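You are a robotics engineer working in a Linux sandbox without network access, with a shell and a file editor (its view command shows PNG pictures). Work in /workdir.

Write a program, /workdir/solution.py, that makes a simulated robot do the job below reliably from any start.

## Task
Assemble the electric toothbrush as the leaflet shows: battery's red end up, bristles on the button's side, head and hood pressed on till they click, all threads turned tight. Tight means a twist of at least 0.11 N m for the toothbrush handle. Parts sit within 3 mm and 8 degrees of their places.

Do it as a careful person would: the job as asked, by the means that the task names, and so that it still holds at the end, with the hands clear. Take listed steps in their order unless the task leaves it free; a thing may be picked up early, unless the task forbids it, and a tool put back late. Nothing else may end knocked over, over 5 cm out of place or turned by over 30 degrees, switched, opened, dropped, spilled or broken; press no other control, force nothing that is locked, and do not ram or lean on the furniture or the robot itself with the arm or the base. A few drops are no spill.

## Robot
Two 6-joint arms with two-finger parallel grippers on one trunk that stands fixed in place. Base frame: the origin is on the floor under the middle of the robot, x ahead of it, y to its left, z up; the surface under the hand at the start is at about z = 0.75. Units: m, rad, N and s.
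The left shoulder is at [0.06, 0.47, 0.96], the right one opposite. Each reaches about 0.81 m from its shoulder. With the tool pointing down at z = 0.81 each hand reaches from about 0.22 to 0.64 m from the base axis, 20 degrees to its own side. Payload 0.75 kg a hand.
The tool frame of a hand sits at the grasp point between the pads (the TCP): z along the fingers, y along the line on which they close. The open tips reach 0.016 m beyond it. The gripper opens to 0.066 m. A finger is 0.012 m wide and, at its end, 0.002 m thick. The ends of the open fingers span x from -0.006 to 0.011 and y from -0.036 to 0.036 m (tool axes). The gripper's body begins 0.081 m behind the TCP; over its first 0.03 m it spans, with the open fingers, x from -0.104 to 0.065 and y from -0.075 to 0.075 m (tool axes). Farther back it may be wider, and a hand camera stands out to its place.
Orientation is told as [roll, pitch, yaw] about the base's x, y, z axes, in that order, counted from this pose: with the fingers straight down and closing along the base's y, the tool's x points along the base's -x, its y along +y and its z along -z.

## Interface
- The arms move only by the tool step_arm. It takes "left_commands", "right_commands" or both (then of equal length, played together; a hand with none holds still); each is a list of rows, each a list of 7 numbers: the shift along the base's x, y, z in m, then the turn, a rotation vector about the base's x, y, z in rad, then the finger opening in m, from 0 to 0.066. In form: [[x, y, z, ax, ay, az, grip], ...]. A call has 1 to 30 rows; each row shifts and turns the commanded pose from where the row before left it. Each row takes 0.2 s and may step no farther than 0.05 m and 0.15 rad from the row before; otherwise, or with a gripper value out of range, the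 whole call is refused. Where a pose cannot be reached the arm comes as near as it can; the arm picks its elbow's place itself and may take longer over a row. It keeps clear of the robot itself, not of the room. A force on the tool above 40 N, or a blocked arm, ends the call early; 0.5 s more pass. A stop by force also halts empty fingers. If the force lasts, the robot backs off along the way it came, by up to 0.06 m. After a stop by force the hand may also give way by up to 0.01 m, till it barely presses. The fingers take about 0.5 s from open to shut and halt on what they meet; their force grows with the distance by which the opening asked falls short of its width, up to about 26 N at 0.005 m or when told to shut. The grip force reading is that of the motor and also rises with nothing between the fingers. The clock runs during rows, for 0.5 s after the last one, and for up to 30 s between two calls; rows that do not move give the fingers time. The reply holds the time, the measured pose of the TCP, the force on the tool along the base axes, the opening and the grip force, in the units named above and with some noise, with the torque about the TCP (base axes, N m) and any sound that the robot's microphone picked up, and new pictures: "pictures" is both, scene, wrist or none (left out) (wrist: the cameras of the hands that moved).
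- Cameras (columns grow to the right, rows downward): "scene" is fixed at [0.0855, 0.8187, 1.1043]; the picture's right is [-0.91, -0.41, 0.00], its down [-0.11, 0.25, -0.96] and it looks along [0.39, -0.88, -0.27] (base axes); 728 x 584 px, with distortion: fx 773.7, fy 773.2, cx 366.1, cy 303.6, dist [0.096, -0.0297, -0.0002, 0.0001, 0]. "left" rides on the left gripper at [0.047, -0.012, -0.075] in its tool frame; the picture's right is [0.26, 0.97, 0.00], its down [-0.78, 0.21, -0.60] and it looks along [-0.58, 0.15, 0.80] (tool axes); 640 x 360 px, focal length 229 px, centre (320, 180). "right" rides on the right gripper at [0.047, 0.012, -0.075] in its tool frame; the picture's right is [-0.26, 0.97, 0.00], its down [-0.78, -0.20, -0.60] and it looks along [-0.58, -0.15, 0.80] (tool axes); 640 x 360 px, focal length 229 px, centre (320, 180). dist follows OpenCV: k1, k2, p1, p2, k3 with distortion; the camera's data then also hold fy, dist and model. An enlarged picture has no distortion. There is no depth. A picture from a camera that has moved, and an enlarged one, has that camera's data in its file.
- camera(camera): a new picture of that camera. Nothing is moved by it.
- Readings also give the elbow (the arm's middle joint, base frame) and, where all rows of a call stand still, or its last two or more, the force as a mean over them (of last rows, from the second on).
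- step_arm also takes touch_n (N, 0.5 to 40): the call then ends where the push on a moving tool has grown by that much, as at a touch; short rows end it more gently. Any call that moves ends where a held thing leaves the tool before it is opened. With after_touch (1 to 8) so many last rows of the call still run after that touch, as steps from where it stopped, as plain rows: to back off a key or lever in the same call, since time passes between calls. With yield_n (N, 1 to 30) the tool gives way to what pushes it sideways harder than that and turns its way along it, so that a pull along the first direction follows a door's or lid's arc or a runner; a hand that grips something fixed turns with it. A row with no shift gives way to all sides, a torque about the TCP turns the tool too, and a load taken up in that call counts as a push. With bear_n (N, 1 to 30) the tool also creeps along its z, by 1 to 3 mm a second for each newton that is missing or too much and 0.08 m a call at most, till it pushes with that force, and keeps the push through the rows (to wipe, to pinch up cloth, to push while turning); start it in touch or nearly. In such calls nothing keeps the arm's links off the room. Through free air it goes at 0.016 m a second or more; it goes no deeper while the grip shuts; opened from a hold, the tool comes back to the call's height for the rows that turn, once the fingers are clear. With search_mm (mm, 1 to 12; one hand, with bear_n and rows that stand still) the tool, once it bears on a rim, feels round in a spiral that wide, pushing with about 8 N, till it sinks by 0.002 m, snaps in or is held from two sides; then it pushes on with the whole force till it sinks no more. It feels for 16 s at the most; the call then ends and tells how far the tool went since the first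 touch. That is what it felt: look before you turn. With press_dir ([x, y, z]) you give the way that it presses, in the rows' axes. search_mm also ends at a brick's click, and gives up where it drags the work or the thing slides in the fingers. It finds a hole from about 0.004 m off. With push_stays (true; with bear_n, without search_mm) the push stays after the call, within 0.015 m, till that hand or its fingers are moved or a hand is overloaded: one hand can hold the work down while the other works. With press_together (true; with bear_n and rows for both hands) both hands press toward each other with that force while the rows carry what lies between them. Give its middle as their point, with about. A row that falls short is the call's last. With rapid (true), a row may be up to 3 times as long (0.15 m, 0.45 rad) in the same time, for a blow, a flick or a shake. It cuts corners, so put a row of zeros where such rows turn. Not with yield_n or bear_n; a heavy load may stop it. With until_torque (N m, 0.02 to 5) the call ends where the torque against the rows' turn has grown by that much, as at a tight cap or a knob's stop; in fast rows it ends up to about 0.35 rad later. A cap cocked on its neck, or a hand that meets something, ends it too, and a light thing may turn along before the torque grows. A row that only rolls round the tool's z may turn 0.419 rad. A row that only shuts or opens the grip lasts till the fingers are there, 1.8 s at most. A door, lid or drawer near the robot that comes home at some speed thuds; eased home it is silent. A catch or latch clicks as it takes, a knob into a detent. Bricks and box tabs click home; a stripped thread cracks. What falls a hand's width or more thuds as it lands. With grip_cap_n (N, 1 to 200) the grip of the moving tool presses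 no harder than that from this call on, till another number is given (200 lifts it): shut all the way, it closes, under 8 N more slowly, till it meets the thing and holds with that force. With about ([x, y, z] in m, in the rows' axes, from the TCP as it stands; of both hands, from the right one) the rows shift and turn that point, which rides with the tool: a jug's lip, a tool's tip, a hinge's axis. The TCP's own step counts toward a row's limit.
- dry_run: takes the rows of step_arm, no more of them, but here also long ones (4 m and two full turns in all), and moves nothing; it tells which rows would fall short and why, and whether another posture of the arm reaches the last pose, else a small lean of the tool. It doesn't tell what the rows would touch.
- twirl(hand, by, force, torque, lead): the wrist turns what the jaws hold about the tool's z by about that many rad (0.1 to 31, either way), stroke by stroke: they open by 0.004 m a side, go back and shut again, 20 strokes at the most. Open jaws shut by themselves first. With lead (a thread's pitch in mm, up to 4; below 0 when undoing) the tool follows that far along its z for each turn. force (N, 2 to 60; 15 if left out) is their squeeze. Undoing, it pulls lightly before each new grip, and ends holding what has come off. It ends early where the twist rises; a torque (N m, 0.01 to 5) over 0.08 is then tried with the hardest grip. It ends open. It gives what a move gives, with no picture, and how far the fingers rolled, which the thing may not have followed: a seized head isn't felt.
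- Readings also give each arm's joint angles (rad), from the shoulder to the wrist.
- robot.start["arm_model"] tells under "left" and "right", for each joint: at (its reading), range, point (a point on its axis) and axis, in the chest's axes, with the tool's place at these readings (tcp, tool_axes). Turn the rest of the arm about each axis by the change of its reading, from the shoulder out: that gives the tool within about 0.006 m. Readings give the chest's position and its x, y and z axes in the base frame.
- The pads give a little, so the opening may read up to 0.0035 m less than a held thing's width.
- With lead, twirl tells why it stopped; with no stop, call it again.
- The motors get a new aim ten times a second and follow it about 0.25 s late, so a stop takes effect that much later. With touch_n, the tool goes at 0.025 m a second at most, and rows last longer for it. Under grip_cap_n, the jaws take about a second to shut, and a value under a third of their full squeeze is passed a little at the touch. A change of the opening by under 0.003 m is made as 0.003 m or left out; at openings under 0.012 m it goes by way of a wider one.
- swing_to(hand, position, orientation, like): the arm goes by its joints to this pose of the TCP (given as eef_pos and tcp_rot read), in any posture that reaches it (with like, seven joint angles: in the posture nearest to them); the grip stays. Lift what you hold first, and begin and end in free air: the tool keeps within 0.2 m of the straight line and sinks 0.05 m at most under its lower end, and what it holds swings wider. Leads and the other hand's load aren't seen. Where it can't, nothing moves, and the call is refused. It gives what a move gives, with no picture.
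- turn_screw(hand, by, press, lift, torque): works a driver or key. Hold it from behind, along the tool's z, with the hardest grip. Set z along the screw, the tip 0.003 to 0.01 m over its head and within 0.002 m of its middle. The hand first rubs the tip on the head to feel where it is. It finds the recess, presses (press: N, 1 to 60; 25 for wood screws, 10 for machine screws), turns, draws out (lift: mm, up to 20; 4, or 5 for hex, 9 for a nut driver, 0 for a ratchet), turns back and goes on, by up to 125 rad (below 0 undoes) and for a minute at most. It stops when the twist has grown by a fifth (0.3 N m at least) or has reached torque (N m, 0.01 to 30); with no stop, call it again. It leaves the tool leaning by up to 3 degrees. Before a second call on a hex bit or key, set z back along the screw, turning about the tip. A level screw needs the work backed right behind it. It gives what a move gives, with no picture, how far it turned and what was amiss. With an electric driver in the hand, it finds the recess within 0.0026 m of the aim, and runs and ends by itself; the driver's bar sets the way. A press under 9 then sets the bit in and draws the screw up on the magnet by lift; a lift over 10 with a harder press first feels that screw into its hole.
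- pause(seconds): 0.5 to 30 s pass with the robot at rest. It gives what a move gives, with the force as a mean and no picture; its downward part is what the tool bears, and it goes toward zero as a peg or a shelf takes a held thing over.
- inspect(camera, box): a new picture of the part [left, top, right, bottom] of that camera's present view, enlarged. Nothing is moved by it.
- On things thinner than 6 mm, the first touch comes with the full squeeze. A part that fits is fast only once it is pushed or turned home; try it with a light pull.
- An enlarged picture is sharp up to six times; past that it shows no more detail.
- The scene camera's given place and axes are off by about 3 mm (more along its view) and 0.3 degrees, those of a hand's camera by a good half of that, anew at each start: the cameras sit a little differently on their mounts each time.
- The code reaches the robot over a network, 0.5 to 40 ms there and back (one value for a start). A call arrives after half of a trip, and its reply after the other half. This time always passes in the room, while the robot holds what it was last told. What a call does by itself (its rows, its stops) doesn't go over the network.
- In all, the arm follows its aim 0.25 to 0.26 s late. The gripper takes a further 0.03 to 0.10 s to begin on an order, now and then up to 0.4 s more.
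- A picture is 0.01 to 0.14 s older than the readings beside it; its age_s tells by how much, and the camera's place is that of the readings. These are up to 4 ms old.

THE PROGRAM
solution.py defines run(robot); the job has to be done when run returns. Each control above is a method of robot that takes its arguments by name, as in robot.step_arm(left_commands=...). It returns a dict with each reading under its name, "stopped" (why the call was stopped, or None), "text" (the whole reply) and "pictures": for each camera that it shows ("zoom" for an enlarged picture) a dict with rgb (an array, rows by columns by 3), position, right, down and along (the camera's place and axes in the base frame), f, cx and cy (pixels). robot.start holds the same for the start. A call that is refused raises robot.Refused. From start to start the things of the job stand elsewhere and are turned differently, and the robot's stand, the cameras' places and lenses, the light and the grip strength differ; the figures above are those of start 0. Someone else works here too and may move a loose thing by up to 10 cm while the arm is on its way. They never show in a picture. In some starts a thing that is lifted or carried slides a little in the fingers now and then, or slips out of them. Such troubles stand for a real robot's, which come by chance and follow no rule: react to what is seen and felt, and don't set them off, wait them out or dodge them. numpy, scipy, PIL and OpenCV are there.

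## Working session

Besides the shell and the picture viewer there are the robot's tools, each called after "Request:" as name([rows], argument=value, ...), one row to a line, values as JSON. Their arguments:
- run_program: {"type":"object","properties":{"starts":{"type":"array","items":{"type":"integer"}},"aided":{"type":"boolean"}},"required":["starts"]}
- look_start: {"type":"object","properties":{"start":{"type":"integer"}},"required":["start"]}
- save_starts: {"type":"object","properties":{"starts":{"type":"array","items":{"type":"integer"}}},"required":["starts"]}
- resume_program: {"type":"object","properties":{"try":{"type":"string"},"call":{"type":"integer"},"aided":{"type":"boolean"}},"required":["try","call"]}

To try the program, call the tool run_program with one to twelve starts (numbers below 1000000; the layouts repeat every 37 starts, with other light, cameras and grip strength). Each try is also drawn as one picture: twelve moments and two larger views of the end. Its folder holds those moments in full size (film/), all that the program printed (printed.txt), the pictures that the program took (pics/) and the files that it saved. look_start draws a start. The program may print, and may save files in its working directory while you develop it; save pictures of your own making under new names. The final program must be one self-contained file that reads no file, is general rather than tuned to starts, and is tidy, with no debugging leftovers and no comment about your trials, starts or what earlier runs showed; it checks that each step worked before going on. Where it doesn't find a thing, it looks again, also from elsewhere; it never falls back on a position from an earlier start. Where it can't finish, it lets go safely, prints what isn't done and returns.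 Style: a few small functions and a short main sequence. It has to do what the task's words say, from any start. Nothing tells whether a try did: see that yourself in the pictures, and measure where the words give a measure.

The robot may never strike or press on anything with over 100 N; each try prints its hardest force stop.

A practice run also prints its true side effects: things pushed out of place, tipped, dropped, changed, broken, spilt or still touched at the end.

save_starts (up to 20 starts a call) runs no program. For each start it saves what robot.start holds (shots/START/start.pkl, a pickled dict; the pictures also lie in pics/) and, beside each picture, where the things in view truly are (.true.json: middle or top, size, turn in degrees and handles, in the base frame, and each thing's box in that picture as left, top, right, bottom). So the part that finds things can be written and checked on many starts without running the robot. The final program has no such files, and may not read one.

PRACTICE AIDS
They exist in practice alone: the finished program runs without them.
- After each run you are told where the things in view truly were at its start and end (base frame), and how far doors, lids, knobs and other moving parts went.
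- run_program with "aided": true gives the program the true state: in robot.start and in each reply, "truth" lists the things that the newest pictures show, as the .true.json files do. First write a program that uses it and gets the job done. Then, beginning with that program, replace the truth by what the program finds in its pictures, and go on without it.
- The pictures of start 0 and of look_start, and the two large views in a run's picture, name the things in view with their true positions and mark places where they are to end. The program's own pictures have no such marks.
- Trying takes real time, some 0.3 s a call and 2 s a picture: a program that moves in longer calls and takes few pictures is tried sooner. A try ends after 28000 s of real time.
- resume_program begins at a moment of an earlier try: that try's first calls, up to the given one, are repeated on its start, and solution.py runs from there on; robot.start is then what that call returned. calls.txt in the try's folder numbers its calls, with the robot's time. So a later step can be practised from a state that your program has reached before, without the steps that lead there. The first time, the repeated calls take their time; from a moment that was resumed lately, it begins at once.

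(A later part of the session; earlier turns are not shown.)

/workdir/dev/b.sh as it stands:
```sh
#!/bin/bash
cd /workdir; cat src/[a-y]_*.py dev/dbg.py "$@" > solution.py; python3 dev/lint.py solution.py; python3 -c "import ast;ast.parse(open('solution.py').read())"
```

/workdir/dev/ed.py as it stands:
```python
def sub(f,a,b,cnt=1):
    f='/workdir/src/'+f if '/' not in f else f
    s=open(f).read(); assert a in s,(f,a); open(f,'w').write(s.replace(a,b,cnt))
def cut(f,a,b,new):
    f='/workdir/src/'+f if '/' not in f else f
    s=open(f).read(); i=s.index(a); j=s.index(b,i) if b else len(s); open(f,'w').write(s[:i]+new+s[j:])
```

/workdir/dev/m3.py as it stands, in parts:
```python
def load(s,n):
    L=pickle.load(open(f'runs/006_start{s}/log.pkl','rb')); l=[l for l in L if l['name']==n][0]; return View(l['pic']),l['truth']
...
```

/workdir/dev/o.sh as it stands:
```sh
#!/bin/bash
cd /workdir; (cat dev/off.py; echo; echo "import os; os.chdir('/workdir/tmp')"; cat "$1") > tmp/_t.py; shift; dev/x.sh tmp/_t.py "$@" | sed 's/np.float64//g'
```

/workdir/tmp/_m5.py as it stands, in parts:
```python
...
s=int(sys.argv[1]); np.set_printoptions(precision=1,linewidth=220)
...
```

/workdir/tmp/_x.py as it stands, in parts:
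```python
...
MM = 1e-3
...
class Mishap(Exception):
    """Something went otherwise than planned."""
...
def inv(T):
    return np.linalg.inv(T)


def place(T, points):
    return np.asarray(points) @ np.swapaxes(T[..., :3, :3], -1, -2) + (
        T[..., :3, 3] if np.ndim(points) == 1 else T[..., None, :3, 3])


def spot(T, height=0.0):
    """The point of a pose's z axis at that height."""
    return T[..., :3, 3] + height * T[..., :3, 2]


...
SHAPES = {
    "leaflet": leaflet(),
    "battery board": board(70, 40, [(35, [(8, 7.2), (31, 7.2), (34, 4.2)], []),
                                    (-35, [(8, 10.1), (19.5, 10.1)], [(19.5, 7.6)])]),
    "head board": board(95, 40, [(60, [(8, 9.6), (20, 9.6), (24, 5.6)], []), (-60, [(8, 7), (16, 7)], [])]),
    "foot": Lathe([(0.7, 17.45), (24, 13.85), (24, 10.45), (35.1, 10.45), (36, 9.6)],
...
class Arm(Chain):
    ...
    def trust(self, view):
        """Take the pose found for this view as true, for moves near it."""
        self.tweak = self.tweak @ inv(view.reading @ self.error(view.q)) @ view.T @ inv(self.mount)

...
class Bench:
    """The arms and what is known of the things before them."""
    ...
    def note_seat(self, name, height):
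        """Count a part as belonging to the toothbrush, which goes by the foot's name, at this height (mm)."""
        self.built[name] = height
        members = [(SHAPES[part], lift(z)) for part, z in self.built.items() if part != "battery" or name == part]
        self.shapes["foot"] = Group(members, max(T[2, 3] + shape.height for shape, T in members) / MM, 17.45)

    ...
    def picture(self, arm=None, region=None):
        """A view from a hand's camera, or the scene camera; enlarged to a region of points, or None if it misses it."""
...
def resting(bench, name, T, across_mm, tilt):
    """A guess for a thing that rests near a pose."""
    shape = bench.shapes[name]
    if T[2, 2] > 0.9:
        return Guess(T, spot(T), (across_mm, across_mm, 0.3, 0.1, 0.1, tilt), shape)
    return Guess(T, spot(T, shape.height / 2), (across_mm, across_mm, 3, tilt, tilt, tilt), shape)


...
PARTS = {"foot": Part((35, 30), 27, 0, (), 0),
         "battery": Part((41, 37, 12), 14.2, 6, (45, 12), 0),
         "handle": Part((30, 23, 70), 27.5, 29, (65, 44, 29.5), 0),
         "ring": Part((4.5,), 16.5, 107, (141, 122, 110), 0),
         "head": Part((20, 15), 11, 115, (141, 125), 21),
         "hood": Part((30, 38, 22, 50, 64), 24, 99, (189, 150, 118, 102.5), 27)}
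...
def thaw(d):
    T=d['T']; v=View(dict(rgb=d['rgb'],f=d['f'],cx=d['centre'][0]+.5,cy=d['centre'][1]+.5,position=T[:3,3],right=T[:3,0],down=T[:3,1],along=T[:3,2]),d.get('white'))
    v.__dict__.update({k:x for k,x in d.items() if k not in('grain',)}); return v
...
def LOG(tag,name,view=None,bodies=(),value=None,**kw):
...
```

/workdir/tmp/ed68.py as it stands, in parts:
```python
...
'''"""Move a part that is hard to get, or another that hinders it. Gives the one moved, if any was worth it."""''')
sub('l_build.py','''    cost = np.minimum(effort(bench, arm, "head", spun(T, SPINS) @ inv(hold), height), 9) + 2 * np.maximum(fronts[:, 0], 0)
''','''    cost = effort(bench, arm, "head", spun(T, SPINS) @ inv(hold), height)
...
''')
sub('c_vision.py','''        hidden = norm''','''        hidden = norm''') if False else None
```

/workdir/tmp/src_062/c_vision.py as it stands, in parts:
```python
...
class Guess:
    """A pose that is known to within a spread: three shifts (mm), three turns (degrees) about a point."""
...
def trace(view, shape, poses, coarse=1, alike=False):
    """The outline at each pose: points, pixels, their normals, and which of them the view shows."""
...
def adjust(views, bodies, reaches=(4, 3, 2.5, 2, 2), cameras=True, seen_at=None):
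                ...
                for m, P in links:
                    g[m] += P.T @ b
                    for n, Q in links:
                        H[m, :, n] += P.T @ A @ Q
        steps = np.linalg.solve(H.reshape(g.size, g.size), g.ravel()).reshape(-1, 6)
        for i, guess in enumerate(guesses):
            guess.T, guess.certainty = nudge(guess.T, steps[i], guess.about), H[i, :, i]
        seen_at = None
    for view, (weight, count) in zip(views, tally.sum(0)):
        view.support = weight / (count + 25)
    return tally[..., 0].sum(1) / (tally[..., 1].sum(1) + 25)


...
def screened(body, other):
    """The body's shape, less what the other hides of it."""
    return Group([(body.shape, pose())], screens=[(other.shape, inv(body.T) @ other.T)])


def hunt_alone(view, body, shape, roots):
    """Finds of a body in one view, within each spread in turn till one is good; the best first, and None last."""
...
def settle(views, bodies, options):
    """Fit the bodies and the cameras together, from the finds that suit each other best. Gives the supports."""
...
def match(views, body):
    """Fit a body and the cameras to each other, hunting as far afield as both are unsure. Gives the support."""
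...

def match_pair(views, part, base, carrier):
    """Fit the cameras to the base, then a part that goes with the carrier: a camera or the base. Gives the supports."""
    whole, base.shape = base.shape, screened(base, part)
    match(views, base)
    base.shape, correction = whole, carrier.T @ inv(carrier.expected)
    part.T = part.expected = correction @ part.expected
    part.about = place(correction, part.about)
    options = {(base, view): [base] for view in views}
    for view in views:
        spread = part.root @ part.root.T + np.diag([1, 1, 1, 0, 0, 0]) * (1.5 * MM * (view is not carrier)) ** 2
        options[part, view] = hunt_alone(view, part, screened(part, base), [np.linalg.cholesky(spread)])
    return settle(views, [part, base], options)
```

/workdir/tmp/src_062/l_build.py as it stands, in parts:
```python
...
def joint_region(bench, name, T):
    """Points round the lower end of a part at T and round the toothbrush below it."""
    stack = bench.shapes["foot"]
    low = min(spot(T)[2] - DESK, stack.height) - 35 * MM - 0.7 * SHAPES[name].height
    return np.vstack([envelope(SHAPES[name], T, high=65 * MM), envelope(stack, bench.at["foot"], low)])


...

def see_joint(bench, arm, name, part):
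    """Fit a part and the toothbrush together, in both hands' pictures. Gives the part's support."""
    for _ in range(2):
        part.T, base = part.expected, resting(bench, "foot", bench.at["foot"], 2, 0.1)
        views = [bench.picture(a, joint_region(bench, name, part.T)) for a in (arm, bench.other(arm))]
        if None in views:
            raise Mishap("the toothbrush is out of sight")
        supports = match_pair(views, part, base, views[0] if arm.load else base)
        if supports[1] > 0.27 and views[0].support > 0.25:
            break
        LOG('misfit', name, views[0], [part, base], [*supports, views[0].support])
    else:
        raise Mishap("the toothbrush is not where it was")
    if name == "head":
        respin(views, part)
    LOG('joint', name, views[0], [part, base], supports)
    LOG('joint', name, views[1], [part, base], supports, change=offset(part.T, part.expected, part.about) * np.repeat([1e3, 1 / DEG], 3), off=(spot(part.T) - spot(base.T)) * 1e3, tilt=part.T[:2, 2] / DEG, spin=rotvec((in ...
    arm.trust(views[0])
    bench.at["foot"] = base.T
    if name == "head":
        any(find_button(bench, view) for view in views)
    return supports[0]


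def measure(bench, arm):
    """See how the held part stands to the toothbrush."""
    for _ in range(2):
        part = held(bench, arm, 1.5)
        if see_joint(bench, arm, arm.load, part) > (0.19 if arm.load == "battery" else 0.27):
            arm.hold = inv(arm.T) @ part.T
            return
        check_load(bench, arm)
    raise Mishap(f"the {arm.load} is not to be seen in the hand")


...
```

View /workdir/tmp/a.png

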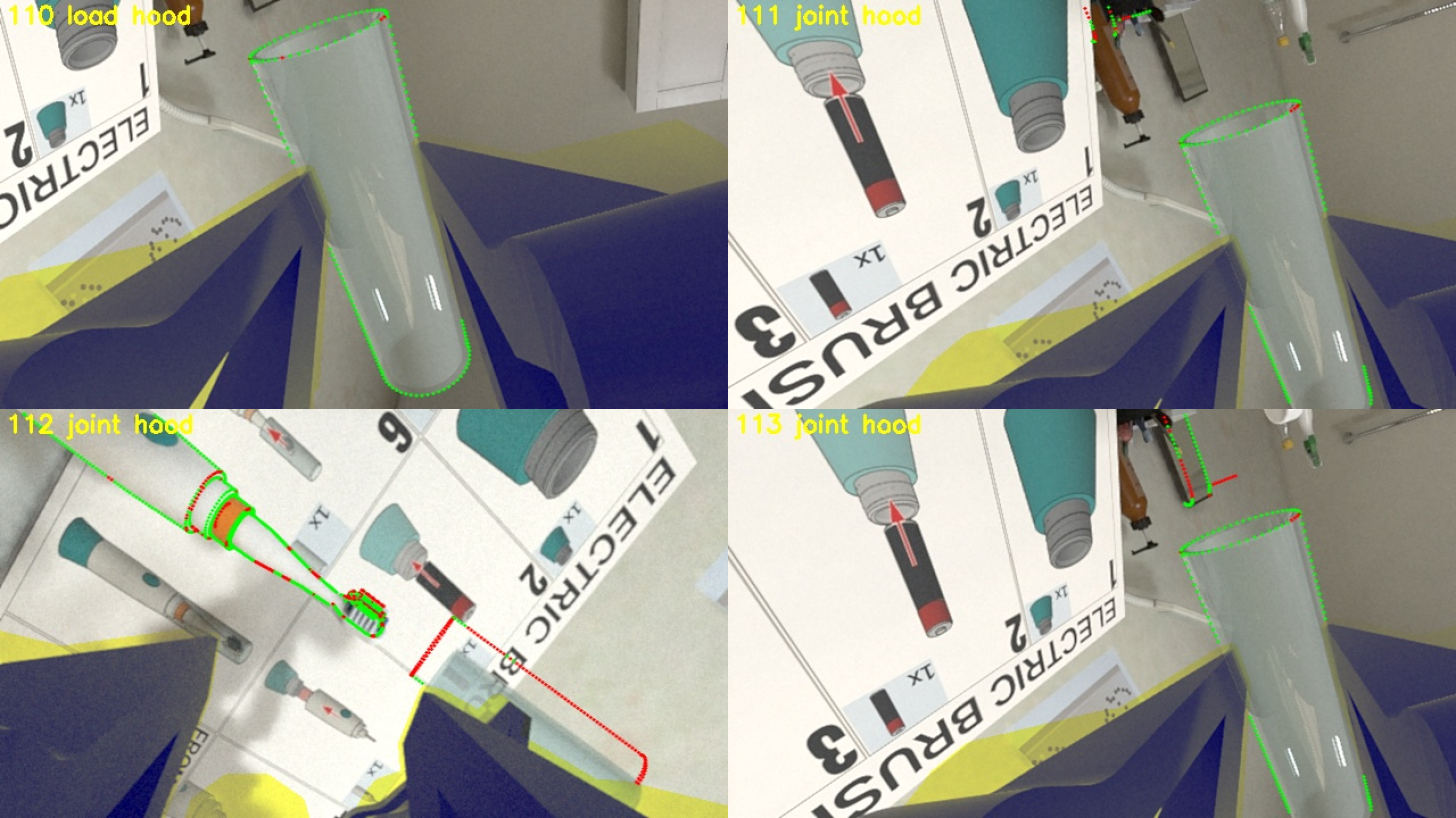

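```bash
cd /workdir && cat > tmp/ed75.py <<'E'
from ed import *
sub('c_vision.py','''    for view, (weight, count) in zip(views, tally.sum(0)):
        view.support = weight / (count + 25)
    return tally[..., 0].sum(1) / (tally[..., 1].sum(1) + 25)
''','''    weight, count = tally.T
    for view, w, c in zip(views, weight, count):
        view.support, view.supports = w.sum() / (c.sum() + 25), w / (c + 25)
    return weight.sum(0) / (count.sum(0) + 25)
''')
cut('c_vision.py','def match_pair(',None,'''def match_pair(views, guides, part, base, carrier):
    """Fit the guides among the cameras to the base, then all to a part that goes with the carrier: a camera or the base.
    Gives the supports."""
    whole, base.shape = base.shape, screened(base, part)
    match(guides, base)
    base.shape, correction = whole, carrier.T @ inv(carrier.expected)
    part.T = part.expected = correction @ part.expected
    part.about = place(correction, part.about)
    options, slack = {(base, view): [base] for view in guides}, (1.5 if guides == views else 4) * MM
    for view in views:
        spread = part.root @ part.root.T + np.diag([1, 1, 1, 0, 0, 0]) * (slack * (view is not carrier)) ** 2
        options[part, view] = hunt_alone(view, part, screened(part, base), [np.linalg.cholesky(spread)])
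    return settle(views, [part, base], options)
''')
cut('l_build.py','def see_joint(','    if name == "head":\n        respin','''def see_joint(bench, arm, name, part):
    """Fit a part and the toothbrush together, in both hands' pictures. Gives the part's support.
    The fit counts only if the two pictures are tied together: by the part in the other hand's, or the toothbrush in
    this hand's."""
    expected, about = part.expected, part.about
    for first_guide, needed in ((0, 0.75), (1, 0.6), (0, 0.5)):
        part.T, part.expected, part.about = expected, expected, about
        base = resting(bench, "foot", bench.at["foot"], 2, 0.1)
        own, other = views = [bench.picture(a, joint_region(bench, name, part.T)) for a in (arm, bench.other(arm))]
        if None in views:
            raise Mishap("the toothbrush is out of sight")
        supports = match_pair(views, views[first_guide:], part, base, own if arm.load else base)
        if supports[1] > 0.27 and own.support > 0.25 and 2 * other.supports[0] + own.supports[1] > needed:
            break
        LOG('misfit', name, views[0], [part, base], [*supports, *own.supports, *other.supports])
    else:
        return 0
''')
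sub('l_build.py','    arm.trust(views[0])\n    bench.at["foot"] = base.T','    arm.trust(own)\n    bench.at["foot"] = base.T')
sub('l_build.py','raise Mishap(f"the {arm.load} is not to be seen in the hand")','raise Mishap(f"the {arm.load} or the toothbrush is not where it was")')
E
PYTHONPATH=dev python3 tmp/ed75.py; grep -n "def resting" -A14 src/*.py; cat > tmp/t4.py <<'E'
import glob,re,collections,types
order=['battery','handle','ring','head','hood']
def stack(name):
    b=types.SimpleNamespace(built={'foot':0},shapes=dict(SHAPES),at={})
    for n in order[:order.index(name)]: Bench.note_seat(b,n,24 if n=='handle' else PARTS[n].seat)
    if name=='handle': Bench.note_seat(b,'foot',0)
    return b
S={n:stack(n) for n in order}
R_=pickle.load(open('/workdir/tmp/jrows.pkl','rb'))
A=np.array([x[4:] for x in R_],float).reshape(-1,4,2); s=A[...,0]/(A[...,1]+25); link=2*s[:,2]+s[:,1]
sel=[k for k,r in enumerate(R_) if r[0]=='063_start1045' and r[1] in(112,114,128)]+list(np.argsort(link)[20:44])
for k in sel:
    run,n,name=R_[k][:3]; out=[]
    for g in (0,1):
        V=[];
        for j in (n-1,n):
            d,B=pickle.load(open(f'/workdir/runs/{run}/v{j:03d}.pkl','rb')); V.append(thaw(d))
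        ref=inv(B[1][0])@B[0][0]
        T=V[0].expected@inv(V[0].T)@B[0][0]
        for v in V: v.T=v.expected
        part=Guess(T,spot(T,.03),(1.5,1.5,1.5,1,2,2),SHAPES[name]); base=resting(S[name],'foot',B[1][1],2,.1)
        sup=match_pair(V,V[g:],part,base,V[0])
        out.append(f'{sup.round(2)} link {2*V[1].supports[0]+V[0].supports[1]:.2f} off {((spot(inv(base.T)@part.T)-spot(ref))*1e3).round(1)}')
    print(run,n,name,R_[k][3],' | '.join(out))
E
time dev/o.sh tmp/t4.py
```

```text
src/g_find.py:128:def resting(bench, name, T, across_mm, tilt):
src/g_find.py-129-    """A guess for a thing that rests near a pose."""
src/g_find.py-130-    shape = bench.shapes[name]
src/g_find.py-131-    if T[2, 2] > 0.9:
src/g_find.py-132-        return Guess(T, spot(T), (across_mm, across_mm, 0.3, 0.1, 0.1, tilt), shape)
src/g_find.py-133-    return Guess(T, spot(T, shape.height / 2), (across_mm, across_mm, 3, tilt, tilt, tilt), shape)
src/g_find.py-134-
src/g_find.py-135-
src/g_find.py-136-def find(bench, name, views, points, hints=()):
src/g_find.py-137-    """Scores with the poses at which the views may show a thing, the best first; the hinted poses are favoured."""
src/g_find.py-138-    results = []
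src/g_find.py-139-    for k, T in enumerate([*hints, *itertools.islice(candidates(bench, name, views, points), 12)]):
src/g_find.py-140-        body = resting(bench, name, T, 4, 2 if name in LANDMARKS else 6)
src/g_find.py-141-        score = hunt(views, body, 300, 1, 5) * np.sqrt(likeness(views, name, body.T[None])[0])
src/g_find.py-142-        results.append((score * (1.35 if k < len(hints) else 1), body.T))
--
src/j_grips.py:132:def resting_places(bench, name, upright, shun="foot"):
src/j_grips.py-133-    """Poses on the bare desk from which a part is likely to be taken more easily, the most promising first."""
src/j_grips.py-134-    shape = bench.shapes[name]
src/j_grips.py-135-    points, room = free_points(bench, name)
src/j_grips.py-136-    solids = bench.group(set(bench.at) - {name}).solids
src/j_grips.py-137-    if upright:
src/j_grips.py-138-        poses = pose(points, spin(Z, -np.pi / 2))
src/j_grips.py-139-    else:
src/j_grips.py-140-        axes = heading(np.arange(90, 271, 30) * DEG)
src/j_grips.py-141-        poses = along(points[:, None] + Z * shape.radius + axes * -shape.height / 2, axes).reshape(-1, 4, 4)
src/j_grips.py-142-        poses = poses[surely_on_desk(bench, place(poses, core(shape, 2)), 0).all(1)]
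src/j_grips.py-143-    axis = place(poses, core(shape))
src/j_grips.py-144-    room = distance(solids, axis * (1, 1, 0) + Z * (DESK + 5 * MM)).min(1) - shape.radius
src/j_grips.py-145-    far = np.sort([norm(axis[:, 3] - arm.shoulder) for arm in bench.arms], 0)
src/j_grips.py-146-    cost = np.exp((16 * MM - room) / 0.01) + 8 * np.maximum(far[0] - 0.52, 0) + 3 * far[1] + 0.5 * poses[:, 0, 2]
063_start1045 112 hood 197.7 [0.42 0.42] link 0.66 off [ 0.5 10.2  0.5] | [0.53 0.42] link 0.80 off [-4.7 15.1  5.7]
063_start1045 114 hood 186.2 [0.32 0.41] link 0.41 off [ 0.1  0.  -0. ] | [0.45 0.41] link 0.57 off [0.1 8.8 7.1]
063_start1045 128 hood 198.7 [0.32 0.45] link 0.23 off [-1.8  1.8 -0.1] | [0.38 0.44] link 0.26 off [2.9 6.8 0. ]
059_start1058 84 hood 203.7 [0.55 0.54] link 0.80 off [ 0.3 -0.   1.5] | [0.51 0.54] link 0.48 off [0.7 1.2 1.3]
059_start1061 52 ring 162.3 [0.53 0.61] link 0.61 off [ 0.  0. -0.] | [0.53 0.34] link 0.18 off [-2.2 -0.6 -0.5]
060_start1036 32 handle 83.7 [0.44 0.53] link 0.66 off [-0.8 -0.8  0.5] | [0.44 0.53] link 0.66 off [-0.8 -0.8  0.5]
059_start1055 38 handle 64.6 [0.47 0.46] link 0.65 off [-0.2 -0.8  0.4] | [0.47 0.45] link 0.65 off [-0.2 -0.8  0.4]
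059_start1053 24 handle 84.9 [0.47 0.57] link 0.67 off [-1.5 -0.4  1.5] | [0.47 0.58] link 0.66 off [-1.5 -0.4  1.6]
059_start1031 79 hood 217.8 [0.42 0.53] link 0.74 off [ 0.2  0.2 -0.1] | [0.5  0.53] link 0.86 off [ 1.1  0.4 -0.1]
059_start1055 36 handle 66.5 [0.5  0.44] link 0.72 off [-0.8 -1.9  0.8] | [0.5  0.44] link 0.73 off [-0.8 -1.9  0.8]
059_start1055 40 handle 65.7 [0.49 0.45] link 0.72 off [-0.2 -0.8  0.6] | [0.49 0.45] link 0.72 off [-0.2 -0.8  0.6]
058_start1035 22 handle 84.5 [0.26 0.54] link 0.30 off [ -9.3   6.9 -10.7] | [0.48 0.55] link 0.72 off [-0. -0. -0.]
063_start1045 168 hood 209.2 [0.44 0.56] link 0.73 off [ 0.2  0.  -0. ] | [0.44 0.56] link 0.73 off [ 0.2  0.  -0. ]
059_start1034 29 handle 86.4 [0.44 0.5 ] link 0.74 off [-0.  -0.   0.2] | [0.44 0.5 ] link 0.73 off [-0.  -0.   0.2]
063_start1045 154 hood 108.1 [0.25 0.53] link 0.72 off [0.2 0.  0. ] | [0.24 0.32] link 0.35 off [-0.5  7.9  1.6]
063_start1038 82 hood 198.0 [0.65 0.61] link 1.28 off [5.3 0.6 9.3] | [0.65 0.61] link 1.28 off [5.3 0.6 9.3]
059_start1034 84 hood 208.0 [0.42 0.45] link 0.76 off [-0.1 -0.2  0.1] | [0.42 0.45] link 0.76 off [-0.1 -0.2  0.1]
060_start1036 58 ring 122.8 [0.63 0.53] link 0.56 off [ 0.5  0.3 -0.5] | [0.62 0.53] link 0.77 off [-0. -0.  0.]
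060_start1040 28 handle 64.6 [0.49 0.53] link 0.78 off [-0.6 -0.7  0.6] | [0.49 0.52] link 0.78 off [-0.7 -0.8  0.6]
058_start1032 33 handle 81.0 [0.48 0.57] link 0.84 off [-0.6 -1.9  0.9] | [0.48 0.57] link 0.83 off [-0.6 -1.9  0.9]
060_start1036 34 handle 65.9 [0.48 0.54] link 0.81 off [-1.  -0.9  0.9] | [0.48 0.54] link 0.81 off [-1.  -0.9  0.9]
058_start1035 24 handle 63.0 [0.51 0.54] link 0.94 off [-2.6 -1.6  2.5] | [0.51 0.54] link 0.95 off [-2.6 -1.6  2.5]
060_start1040 26 handle 64.6 [0.5  0.53] link 0.84 off [-0.5 -0.7  0.5] | [0.5  0.53] link 0.84 off [-0.5 -0.7  0.5]
059_start1053 18 battery 12.0 [0.46 0.69] link 0.83 off [-0.  0.  0.] | [0.46 0.7 ] link 0.83 off [-0.  0.  0.]
059_start1053 28 handle 64.5 [0.44 0.52] link 0.78 off [ 0.9 -0.   0.1] | [0.44 0.52] link 0.77 off [-2.2 -3.8  1. ]
059_start1058 24 handle 66.1 [0.47 0.57] link 0.88 off [-0.7 -0.6  0.1] | [0.47 0.57] link 0.88 off [-0.7 -0.6  0.1]
063_start1045 55 handle 65.0 [0.44 0.54] link 0.87 off [-1.  -3.1  0.8] | [0.44 0.54] link 0.88 off [-1.  -3.   0.8]
real	1m44.367s
user	1m37.555s
sys	0m1.731s
```

```bash
cd /workdir && cat > tmp/ed76.py <<'E'
from ed import *
sub('c_vision.py','''    """Fit the guides among the cameras to the base, then all to a part that goes with the carrier: a camera or the base.
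    Gives the supports."""
    whole, base.shape = base.shape, screened(base, part)
''','''    """Fit those guiding cameras that show enough of the base to it, then all to a part that goes with the carrier:
    a camera or the base. Gives the supports."""
    whole, base.shape = base.shape, screened(base, part)
    guides = [view for view in guides if trace(view, base.shape, base.T[None])[3].sum() > 50]
''')
E
PYTHONPATH=dev python3 tmp/ed76.py; sed -i 's/for g in (0,1):/for g in (0,):/; s/\[20:44\]/[20:50]/' tmp/t4.py; sed -i 's/^for k in sel:/sel+=list(np.random.default_rng(0).choice(len(R_),40))\nfor k in sel:/' tmp/t4.py; time dev/o.sh tmp/t4.py; dev/b.sh dev/f1.py
```

```text
063_start1045 112 hood 197.7 [0.53 0.42] link 0.80 off [-4.8 15.1  5.7]
063_start1045 114 hood 186.2 [0.32 0.41] link 0.40 off [ 0.1  0.  -0. ]
063_start1045 128 hood 198.7 [0.38 0.45] link 0.28 off [3.2 6.8 0. ]
059_start1058 84 hood 203.7 [0.51 0.53] link 0.48 off [0.7 1.1 1.4]
059_start1061 52 ring 162.3 [0.53 0.61] link 0.61 off [ 0.  0. -0.]
060_start1036 32 handle 83.7 [0.44 0.53] link 0.66 off [-0.8 -0.8  0.5]
059_start1055 38 handle 64.6 [0.47 0.45] link 0.65 off [-0.2 -0.8  0.3]
059_start1053 24 handle 84.9 [0.47 0.58] link 0.67 off [-1.5 -0.3  1.5]
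059_start1031 79 hood 217.8 [0.5  0.53] link 0.86 off [ 1.1  0.4 -0. ]
059_start1055 36 handle 66.5 [0.5  0.45] link 0.72 off [-0.8 -1.9  0.8]
059_start1055 40 handle 65.7 [0.49 0.45] link 0.72 off [-0.2 -0.8  0.6]
058_start1035 22 handle 84.5 [0.48 0.55] link 0.72 off [-0. -0. -0.]
063_start1045 168 hood 209.2 [0.44 0.56] link 0.73 off [ 0.2  0.  -0. ]
059_start1034 29 handle 86.4 [0.44 0.5 ] link 0.73 off [-0.  -0.   0.2]
063_start1045 154 hood 108.1 [0.25 0.52] link 0.72 off [ 0.   0.2 -0. ]
063_start1038 82 hood 198.0 [0.65 0.61] link 1.28 off [5.3 0.6 9.3]
059_start1034 84 hood 208.0 [0.42 0.45] link 0.76 off [-0.1 -0.2  0.1]
060_start1036 58 ring 122.8 [0.62 0.53] link 0.95 off [ 0.5  0.3 -0.5]
060_start1040 28 handle 64.6 [0.49 0.53] link 0.78 off [-0.6 -0.8  0.6]
058_start1032 33 handle 81.0 [0.48 0.57] link 0.83 off [-0.6 -1.9  0.9]
060_start1036 34 handle 65.9 [0.47 0.54] link 0.81 off [-1.  -1.   0.9]
058_start1035 24 handle 63.0 [0.51 0.54] link 0.95 off [-2.6 -1.6  2.5]
060_start1040 26 handle 64.6 [0.5  0.54] link 0.84 off [-0.5 -0.7  0.5]
059_start1053 18 battery 12.0 [0.46 0.7 ] link 0.84 off [ 0.  0. -0.]
059_start1053 28 handle 64.5 [0.44 0.53] link 0.81 off [-1.  -4.   0.9]
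059_start1058 24 handle 66.1 [0.47 0.57] link 0.88 off [-0.7 -0.6  0.1]
063_start1045 55 handle 65.0 [0.46 0.53] link 0.91 off [-1.1 -3.5  1.1]
060_start1040 18 battery 11.4 [0.45 0.72] link 0.85 off [-0. -0.  0.]
063_start1045 57 handle 64.5 [0.47 0.51] link 0.90 off [-0.4 -1.4  0.4]
059_start1034 33 handle 63.4 [0.44 0.48] link 0.91 off [-0.4 -0.1 -0.6]
058_start1033 77 hood 211.4 [0.54 0.52] link 0.86 off [-0.2 -0.1  0. ]
058_start1030 73 hood 210.9 [0.53 0.61] link 0.89 off [-0.2  0.5  0.1]
059_start1034 31 handle 63.9 [0.44 0.5 ] link 0.91 off [ 0.2 -0.1  0.2]
063_start1043 28 handle 64.6 [0.62 0.53] link 1.20 off [0.6 2.4 0.4]
060_start1037 57 ring 106.9 [0.71 0.56] link 1.82 off [ 0.3  0.1 -0. ]
059_start1055 87 head 114.7 [0.57 0.52] link 1.64 off [ 0.1 -0.1 -0.1]
058_start1031 13 battery 67.7 [0.63 0.59] link 1.85 off [-0.1  0.   0.3]
058_start1032 45 handle 27.2 [0.5 0.6] link 1.38 off [ 0.  0. -0.]
057_start1024 51 handle 29.2 [0.54 0.57] link 1.73 off [-0.  0.  0.]
057_start1025 63 ring 112.2 [0.49 0.53] link 1.20 off [ 0. -0. -0.]
057_start1023 50 ring 143.5 [0.66 0.6 ] link 1.77 off [0. 0. 0.]
057_start1028 44 handle 25.3 [0.68 0.74] link 1.92 off [-0.  0. -0.]
063_start1042 14 battery 44.3 [0.7  0.69] link 1.99 off [-0. -0.  0.]
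060_start1038 16 battery 66.4 [0.58 0.66] link 1.55 off [ 0.  0. -0.]
063_start1044 100 hood 99.0 [0.55 0.57] link 1.60 off [-0.1  0.   0.1]
059_start1055 64 ring 142.0 [0.66 0.49] link 1.57 off [-0. -0.  0.]
060_start1036 69 head 165.4 [0.61 0.55] link 1.67 off [ 0. -0.  0.]
063_start1046 19 battery 45.0 [0.62 0.66] link 1.92 off [-0.  0. -0.]
060_start1040 58 ring 107.0 [0.73 0.59] link 1.81 off [ 0.  0. -0.]
060_start1037 49 ring 158.1 [0.5 0.6] link 1.36 off [ 0.  0. -0.]
059_start1058 75 head 123.5 [0.58 0.59] link 1.48 off [-0.  0.  0.]
059_start1061 32 handle 43.9 [0.52 0.47] link 1.55 off [-0.  0. -0.]
063_start1045 104 head 140.0 [0.5  0.52] link 1.21 off [ 0. -0.  0.]
058_start1031 31 handle 45.5 [0.5  0.53] link 1.47 off [ 0.1 -0.1 -0. ]
063_start1042 22 handle 84.4 [0.57 0.61] link 1.04 off [ 0.2 -0.7  0.4]
060_start1038 73 head 148.3 [0.59 0.63] link 1.85 off [ 0.  -0.   0.1]
057_start1023 16 battery 45.5 [0.76 0.72] link 2.06 off [ 0.  -0.   0.1]
059_start1031 24 handle 86.6 [0.62 0.52] link 1.29 off [ 0.1 -0.3  0.2]
063_start1043 40 handle 25.0 [0.57 0.63] link 1.61 off [ 0.  0. -0.]
059_start1061 20 battery 44.4 [0.69 0.59] link 1.71 off [ 0.  0. -0.]
057_start1024 35 battery 43.9 [0.63 0.6 ] link 1.63 off [ 0.  -0.1  0.1]
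060_start1041 58 ring 106.9 [0.74 0.66] link 1.93 off [-0.  0. -0.]
060_start1040 58 ring 107.0 [0.73 0.59] link 1.78 off [ 0.  0. -0.]
063_start1043 18 battery 44.1 [0.55 0.62] link 1.56 off [ 0. -0.  0.]
057_start1028 46 handle 24.2 [0.69 0.72] link 1.95 off [ 0.  0. -0.]
057_start1025 98 hood 117.7 [0.55 0.57] link 1.70 off [-0.  0.  0.]
063_start1043 58 ring 107.0 [0.64 0.59] link 1.70 off [ 0. -0. -0.]
057_start1023 67 head 145.2 [0.58 0.62] link 1.38 off [-0.  -0.   0.1]
059_start1058 71 head 164.5 [0.57 0.6 ] link 1.81 off [ 0. -0.  0.]
057_start1025 80 head 141.8 [0.53 0.58] link 1.52 off [0. 0. 0.]
058_start1032 27 battery 13.0 [0.54 0.64] link 1.44 off [-0.2 -0.1 -0. ]
059_start1053 83 hood 149.3 [0.56 0.53] link 1.55 off [-0.  0. -0.]
059_start1031 91 hood 99.2 [0.56 0.57] link 1.37 off [ 0.   0.  -0.1]
real	1m50.483s
user	1m48.557s
sys	0m1.604s
```

```bash
cd /workdir && sed -i 's/((0, 0.75), (1, 0.6), (0, 0.5))/((0, 0.75), (1, 0.6), (0, 0.43))/' src/l_build.py && sed -n 22,55p src/l_build.py && dev/b.sh dev/f1.py; nproc; free -g
```

```text
                           - 3 * np.abs(np.abs(unit(across(d, Z)) @ own) - 0.45)), ["foot"])


def see_joint(bench, arm, name, part):
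    """Fit a part and the toothbrush together, in both hands' pictures. Gives the part's support.
    The fit counts only if the two pictures are tied together: by the part in the other hand's, or the toothbrush in
    this hand's."""
    expected, about = part.expected, part.about
    for first_guide, needed in ((0, 0.75), (1, 0.6), (0, 0.43)):
        part.T, part.expected, part.about = expected, expected, about
        base = resting(bench, "foot", bench.at["foot"], 2, 0.1)
        own, other = views = [bench.picture(a, joint_region(bench, name, part.T)) for a in (arm, bench.other(arm))]
        if None in views:
            raise Mishap("the toothbrush is out of sight")
        supports = match_pair(views, views[first_guide:], part, base, own if arm.load else base)
        if supports[1] > 0.27 and own.support > 0.25 and 2 * other.supports[0] + own.supports[1] > needed:
            break
        LOG('misfit', name, views[0], [part, base], [*supports, *own.supports, *other.supports])
    else:
        return 0
    if name == "head":
        respin(views, part)
    LOG('joint', name, views[0], [part, base], supports)
    LOG('joint', name, views[1], [part, base], supports, change=offset(part.T, part.expected, part.about) * np.repeat([1e3, 1 / DEG], 3), off=(spot(part.T) - spot(base.T)) * 1e3, tilt=part.T[:2, 2] / DEG, spin=rotvec((inv(base.T) @ part.T)[:3, :3])[2] / DEG)
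    arm.trust(own)
    bench.at["foot"] = base.T
    if name == "head":
        any(find_button(bench, view) for view in views)
    return supports[0]


def measure(bench, arm):
    """See how the held part stands to the toothbrush."""
    for _ in range(2):
2
               total        used        free      shared  buff/cache   available
Mem:               3           0           3           0           0           3
Swap:              0           0           0
```

Request:
run_program(starts=[1047,1048,1049,1050,1051,1052])

```text
start 1047: the program ran to its end; ended at 1262 s after 946 calls; force stops 0; side effects: none; picture: runs/064_start1047/film.png
truly, at the start (base frame, m): toothbrush foot middle [0.548, 0.203, 0.768], turned -86.0 degrees; toothbrush battery middle [0.489, 0.378, 0.783], turned -85.0 degrees; colour ring middle [0.476, 0.092, 0.77], turned -75.0 degrees; toothbrush handle middle [0.517, 0.31, 0.771], turned -172.0 degrees; brush head middle [0.491, 0.034, 0.79], turned -75.0 degrees; toothbrush hood middle [0.494, -0.056, 0.77], turned 30.0 degrees; battery board middle [0.501, 0.347, 0.767], turned -98.0 degrees; brush head board middle [0.491, 0.034, 0.762], turned -75.0 degrees; toothbrush leaflet middle [0.695, 0.172, 0.883], turned -87.0 degrees; right desk drawer middle [0.54, 0.197, 0.649], slid to 0.0 (shut 0.0, open 0.35); crumpled tissue middle [0.772, 0.519, 0.757], its own corners [[0.705, 0.532, 0.76], [0.758, 0.455, 0.758], [0.838, 0.499, 0.756], [0.803, 0.586, 0.755]], 74% lying open
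truly, at the end (base frame, m): toothbrush foot middle [0.396, -0.064, 0.768], turned -166.0 degrees; colour ring middle [0.396, -0.064, 0.861], turned 173.0 degrees; toothbrush handle middle [0.396, -0.064, 0.828], turned -133.0 degrees; brush head middle [0.395, -0.064, 0.897], turned -132.0 degrees; toothbrush hood middle [0.396, -0.064, 0.892], turned -59.0 degrees; battery board middle [0.503, 0.347, 0.767], turned -101.0 degrees
truly, parts that move: right desk drawer slides from 0 (shut) to 350 (open) mm: 0 at the start, 0 to 0 on the way, 0 at the end; laptop lid turns from 0 (shut) to 135 (open) degrees: -0 at the start, -0 to -0 on the way, -0 at the end
0@0 1@63 Mishap: the left arm stopped: stopped in row 11 (left hand): the held thing left the tool; the commanded pose is now the measured one
2@303 Mishap: the battery is not where it was
3@434 4@510 5@596 6@661 7@736 8@845 DONE

start 1048: the program ran to its end; ended at 914 s after 724 calls; force stops 0; side effects: none; picture: runs/064_start1048/film.png
truly, at the start (base frame, m): toothbrush foot middle [0.515, -0.012, 0.768], turned -79.0 degrees; toothbrush battery middle [0.429, 0.125, 0.783], turned -31.0 degrees; colour ring middle [0.474, -0.092, 0.77], turned -94.0 degrees; toothbrush handle middle [0.481, 0.13, 0.771], turned -130.0 degrees; brush head middle [0.469, -0.152, 0.79], turned -94.0 degrees; toothbrush hood middle [0.507, -0.153, 0.77], turned -111.0 degrees; battery board middle [0.461, 0.14, 0.767], turned -118.0 degrees; brush head board middle [0.469, -0.152, 0.762], turned -94.0 degrees; toothbrush leaflet middle [0.665, -0.01, 0.883], turned -90.0 degrees
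truly, at the end (base frame, m): toothbrush foot middle [0.384, -0.031, 0.768], turned 123.0 degrees; colour ring middle [0.384, -0.031, 0.861], turned -62.0 degrees; toothbrush handle middle [0.384, -0.031, 0.828], turned -44.0 degrees; brush head middle [0.383, -0.032, 0.897], turned -44.0 degrees; toothbrush hood middle [0.384, -0.031, 0.892], turned -141.0 degrees; brush head board middle [0.469, -0.152, 0.762], turned -94.0 degrees
truly, parts that move: right desk drawer slides from 0 (shut) to 350 (open) mm: 0 at the start, 0 to 0 on the way, 0 at the end; sprayer button slides from 0 (shut) to 4 (open) mm: -0 at the start, -0 to -0 on the way, -0 at the end; left desk drawer slides from 0 (shut) to 350 (open) mm: 0 at the start, 0 to 0 on the way, 0 at the end; hand soap pump slides from 0 (shut) to 13 (open) mm: -0 at the start, -0 to -0 on the way, -0 at the end
0@0 1@53 Mishap: the foot is not where it was
2@157 3@229 4@306 5@385 6@466 7@528 8@616 DONE

start 1049: the program ran to its end; ended at 764 s after 676 calls; force stops 0; side effects: none; picture: runs/064_start1049/film.png
truly, at the start (base frame, m): toothbrush foot middle [0.377, 0.05, 0.768], turned -69.0 degrees; toothbrush battery middle [0.347, 0.276, 0.783], turned 86.0 degrees; colour ring middle [0.373, -0.081, 0.77], turned -91.0 degrees; toothbrush handle middle [0.371, 0.219, 0.771], turned -41.0 degrees; brush head middle [0.371, -0.141, 0.79], turned -91.0 degrees; toothbrush hood middle [0.356, -0.228, 0.77], turned 38.0 degrees; brush head board middle [0.372, -0.141, 0.762], turned -91.0 degrees; battery board middle [0.367, 0.226, 0.767], turned -108.0 degrees; toothbrush leaflet middle [0.553, -0.057, 0.883], turned -92.0 degrees
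truly, at the end (base frame, m): toothbrush foot middle [0.377, 0.05, 0.768], turned 138.0 degrees; colour ring middle [0.377, 0.05, 0.861], turned -79.0 degrees; toothbrush handle middle [0.377, 0.05, 0.828], turned -24.0 degrees; brush head middle [0.377, 0.049, 0.897], turned -24.0 degrees; toothbrush hood middle [0.377, 0.05, 0.892], turned -110.0 degrees; battery board middle [0.367, 0.226, 0.767], turned -108.0 degrees; brush head board middle [0.372, -0.142, 0.762], turned -91.0 degrees
truly, parts that move: right desk drawer slides from 0 (shut) to 350 (open) mm: 0 at the start, 0 to 0 on the way, 0 at the end; laptop lid turns from 0 (shut) to 135 (open) degrees: -0 at the start, -0 to -0 on the way, -0 at the end; sprayer button slides from 0 (shut) to 4 (open) mm: -0 at the start, -0 to -0 on the way, -0 at the end
0@0 1@54 2@55 3@122 4@201 5@287 6@361 7@420 8@513 DONE

start 1050: the program ran to its end; ended at 779 s after 658 calls; force stops 0; side effects: none; picture: runs/064_start1050/film.png
truly, at the start (base frame, m): toothbrush foot middle [0.405, 0.171, 0.768], turned -82.0 degrees; toothbrush battery middle [0.402, 0.329, 0.757], turned -99.0 degrees; colour ring middle [0.339, 0.091, 0.77], turned -81.0 degrees; toothbrush handle middle [0.457, 0.385, 0.763], turned 176.0 degrees; brush head middle [0.348, 0.032, 0.79], turned -81.0 degrees; toothbrush hood middle [0.438, -0.043, 0.762], turned 153.0 degrees; brush head board middle [0.348, 0.032, 0.762], turned -81.0 degrees; toothbrush leaflet middle [0.565, 0.19, 0.883], turned -90.0 degrees; battery board middle [0.337, 0.338, 0.767], turned -98.0 degrees; hand soap bottle middle [0.734, 0.007, 0.828], turned -132.0 degrees; crumpled tissue middle [0.622, 0.519, 0.757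], its own corners [[0.555, 0.532, 0.76], [0.608, 0.455, 0.758], [0.688, 0.499, 0.756], [0.653, 0.586, 0.755]], 74% lying open; leather pouch middle [0.753, 0.298, 0.789]
truly, at the end (base frame, m): toothbrush foot middle [0.402, 0.172, 0.768], turned 72.0 degrees; colour ring middle [0.402, 0.172, 0.861], turned -99.0 degrees; toothbrush handle middle [0.402, 0.172, 0.828], turned -128.0 degrees; brush head middle [0.402, 0.173, 0.897], turned -126.0 degrees; toothbrush hood middle [0.402, 0.172, 0.892], turned -120.0 degrees; battery board middle [0.337, 0.339, 0.767], turned -98.0 degrees; toothbrush leaflet middle [0.567, 0.189, 0.883], turned -91.0 degrees
truly, parts that move: right desk drawer slides from 0 (shut) to 350 (open) mm: 0 at the start, 0 to 0 on the way, 0 at the end; laptop lid turns from 0 (shut) to 135 (open) degrees: -0 at the start, -0 to -0 on the way, -0 at the end; book cover turns from 0 (shut) to 188 (open) degrees: -0 at the start, -0 to -0 on the way, -0 at the end
0@0 1@74 2@75 3@184 4@249 5@326 6@404 7@460 8@543 DONE

start 1051: the program ran to its end; ended at 777 s after 687 calls; force stops 0; side effects: none; picture: runs/064_start1051/film.png
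truly, at the start (base frame, m): toothbrush foot middle [0.435, 0.048, 0.768], turned -86.0 degrees; toothbrush battery middle [0.467, 0.122, 0.775], turned 140.0 degrees; colour ring middle [0.431, -0.054, 0.77], turned -84.0 degrees; toothbrush handle middle [0.286, 0.186, 0.763], turned -161.0 degrees; brush head middle [0.437, -0.114, 0.79], turned -84.0 degrees; toothbrush hood middle [0.412, -0.151, 0.77], turned 16.0 degrees; battery board middle [0.431, 0.216, 0.767], turned -88.0 degrees; brush head board middle [0.438, -0.114, 0.762], turned -84.0 degrees; toothbrush leaflet middle [0.608, 0.07, 0.883], turned -91.0 degrees; right desk drawer middle [0.44, 0.047, 0.649], slid to 0.0 (shut 0.0, open 0.35)
truly, at the end (base frame, m): toothbrush foot middle [0.404, 0.074, 0.768], turned -67.0 degrees; colour ring middle [0.404, 0.074, 0.861], turned 61.0 degrees; toothbrush handle middle [0.404, 0.074, 0.828], turned -20.0 degrees; brush head middle [0.404, 0.073, 0.897], turned -19.0 degrees; toothbrush hood middle [0.404, 0.074, 0.892], turned -150.0 degrees; battery board middle [0.431, 0.216, 0.767], turned -88.0 degrees
truly, parts that move: right desk drawer slides from 0 (shut) to 350 (open) mm: 0 at the start, 0 to 0 on the way, 0 at the end; laptop lid turns from 0 (shut) to 135 (open) degrees: -0 at the start, -0 to -0 on the way, -0 at the end; hand soap pump slides from 0 (shut) to 13 (open) mm: -0 at the start, -0 to -0 on the way, -0 at the end
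0@0 1@55 2@96 3@173 4@280 5@356 6@433 7@495 8@577 DONE

start 1052: the program ran to its end; ended at 1169 s after 822 calls; force stops 0; side effects: tb hood on the floor; picture: runs/064_start1052/film.png
truly, at the start (base frame, m): toothbrush foot middle [0.484, -0.018, 0.768], turned -65.0 degrees; toothbrush battery middle [0.421, 0.225, 0.757], turned -99.0 degrees; colour ring middle [0.471, -0.127, 0.77], turned -90.0 degrees; toothbrush handle middle [0.49, 0.17, 0.771], turned -171.0 degrees; brush head middle [0.469, -0.187, 0.79], turned -90.0 degrees; toothbrush hood middle [0.434, -0.18, 0.77], turned -54.0 degrees; brush head board middle [0.47, -0.187, 0.762], turned -90.0 degrees; battery board middle [0.478, 0.165, 0.767], turned -99.0 degrees; right desk drawer middle [0.49, -0.003, 0.649], slid to 0.0 (shut 0.0, open 0.35); toothbrush leaflet middle [0.662, -0.044, 0.883], turned -89.0 degrees
truly, at the end (base frame, m): toothbrush foot middle [0.39, 0.046, 0.768], turned 132.0 degrees; colour ring middle [0.39, 0.046, 0.861], turned -86.0 degrees; toothbrush handle middle [0.39, 0.046, 0.828], turned -32.0 degrees; brush head middle [0.39, 0.045, 0.897], turned -32.0 degrees; toothbrush hood middle [0.194, -0.417, 0.012], turned 94.0 degrees; brush head board middle [0.468, -0.187, 0.762], turned -89.0 degrees; toothbrush leaflet middle [0.662, -0.044, 0.883], turned -89.0 degrees; right desk drawer middle [0.49, -0.003, 0.649], slid to 0.0 (shut 0.0, open 0.35); saline bottle middle [0.826, -0.065, 0.787], turned -90.0 degrees; battery board middle [0.479, 0.165, 0.767], turned -99.0 degrees; leather pouch middle [0.853, 0.098, 0.789]
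truly, parts that move: right desk drawer slides from 0 (shut) to 350 (open) mm: 0 at the start, 0 to 0 on the way, 0 at the end; left desk drawer slides from 0 (shut) to 350 (open) mm: 0 at the start, 0 to 0 on the way, 0 at the end; hand soap pump slides from 0 (shut) to 13 (open) mm: -0 at the start, -0 to -0 on the way, -0 at the end
0@0 1@57 2@98 3@185 4@251 5@340 6@414 7@481 8@586 Mishap: the fingers missed the hood
Mishap: the fingers missed the hood
Mishap: the fingers missed the hood
EXC Stop('enough') [('run', 2443), ('<lambda>', 2514), ('steps', 2509), ('persevere', 2351), ('TRACE', 2501)]
```

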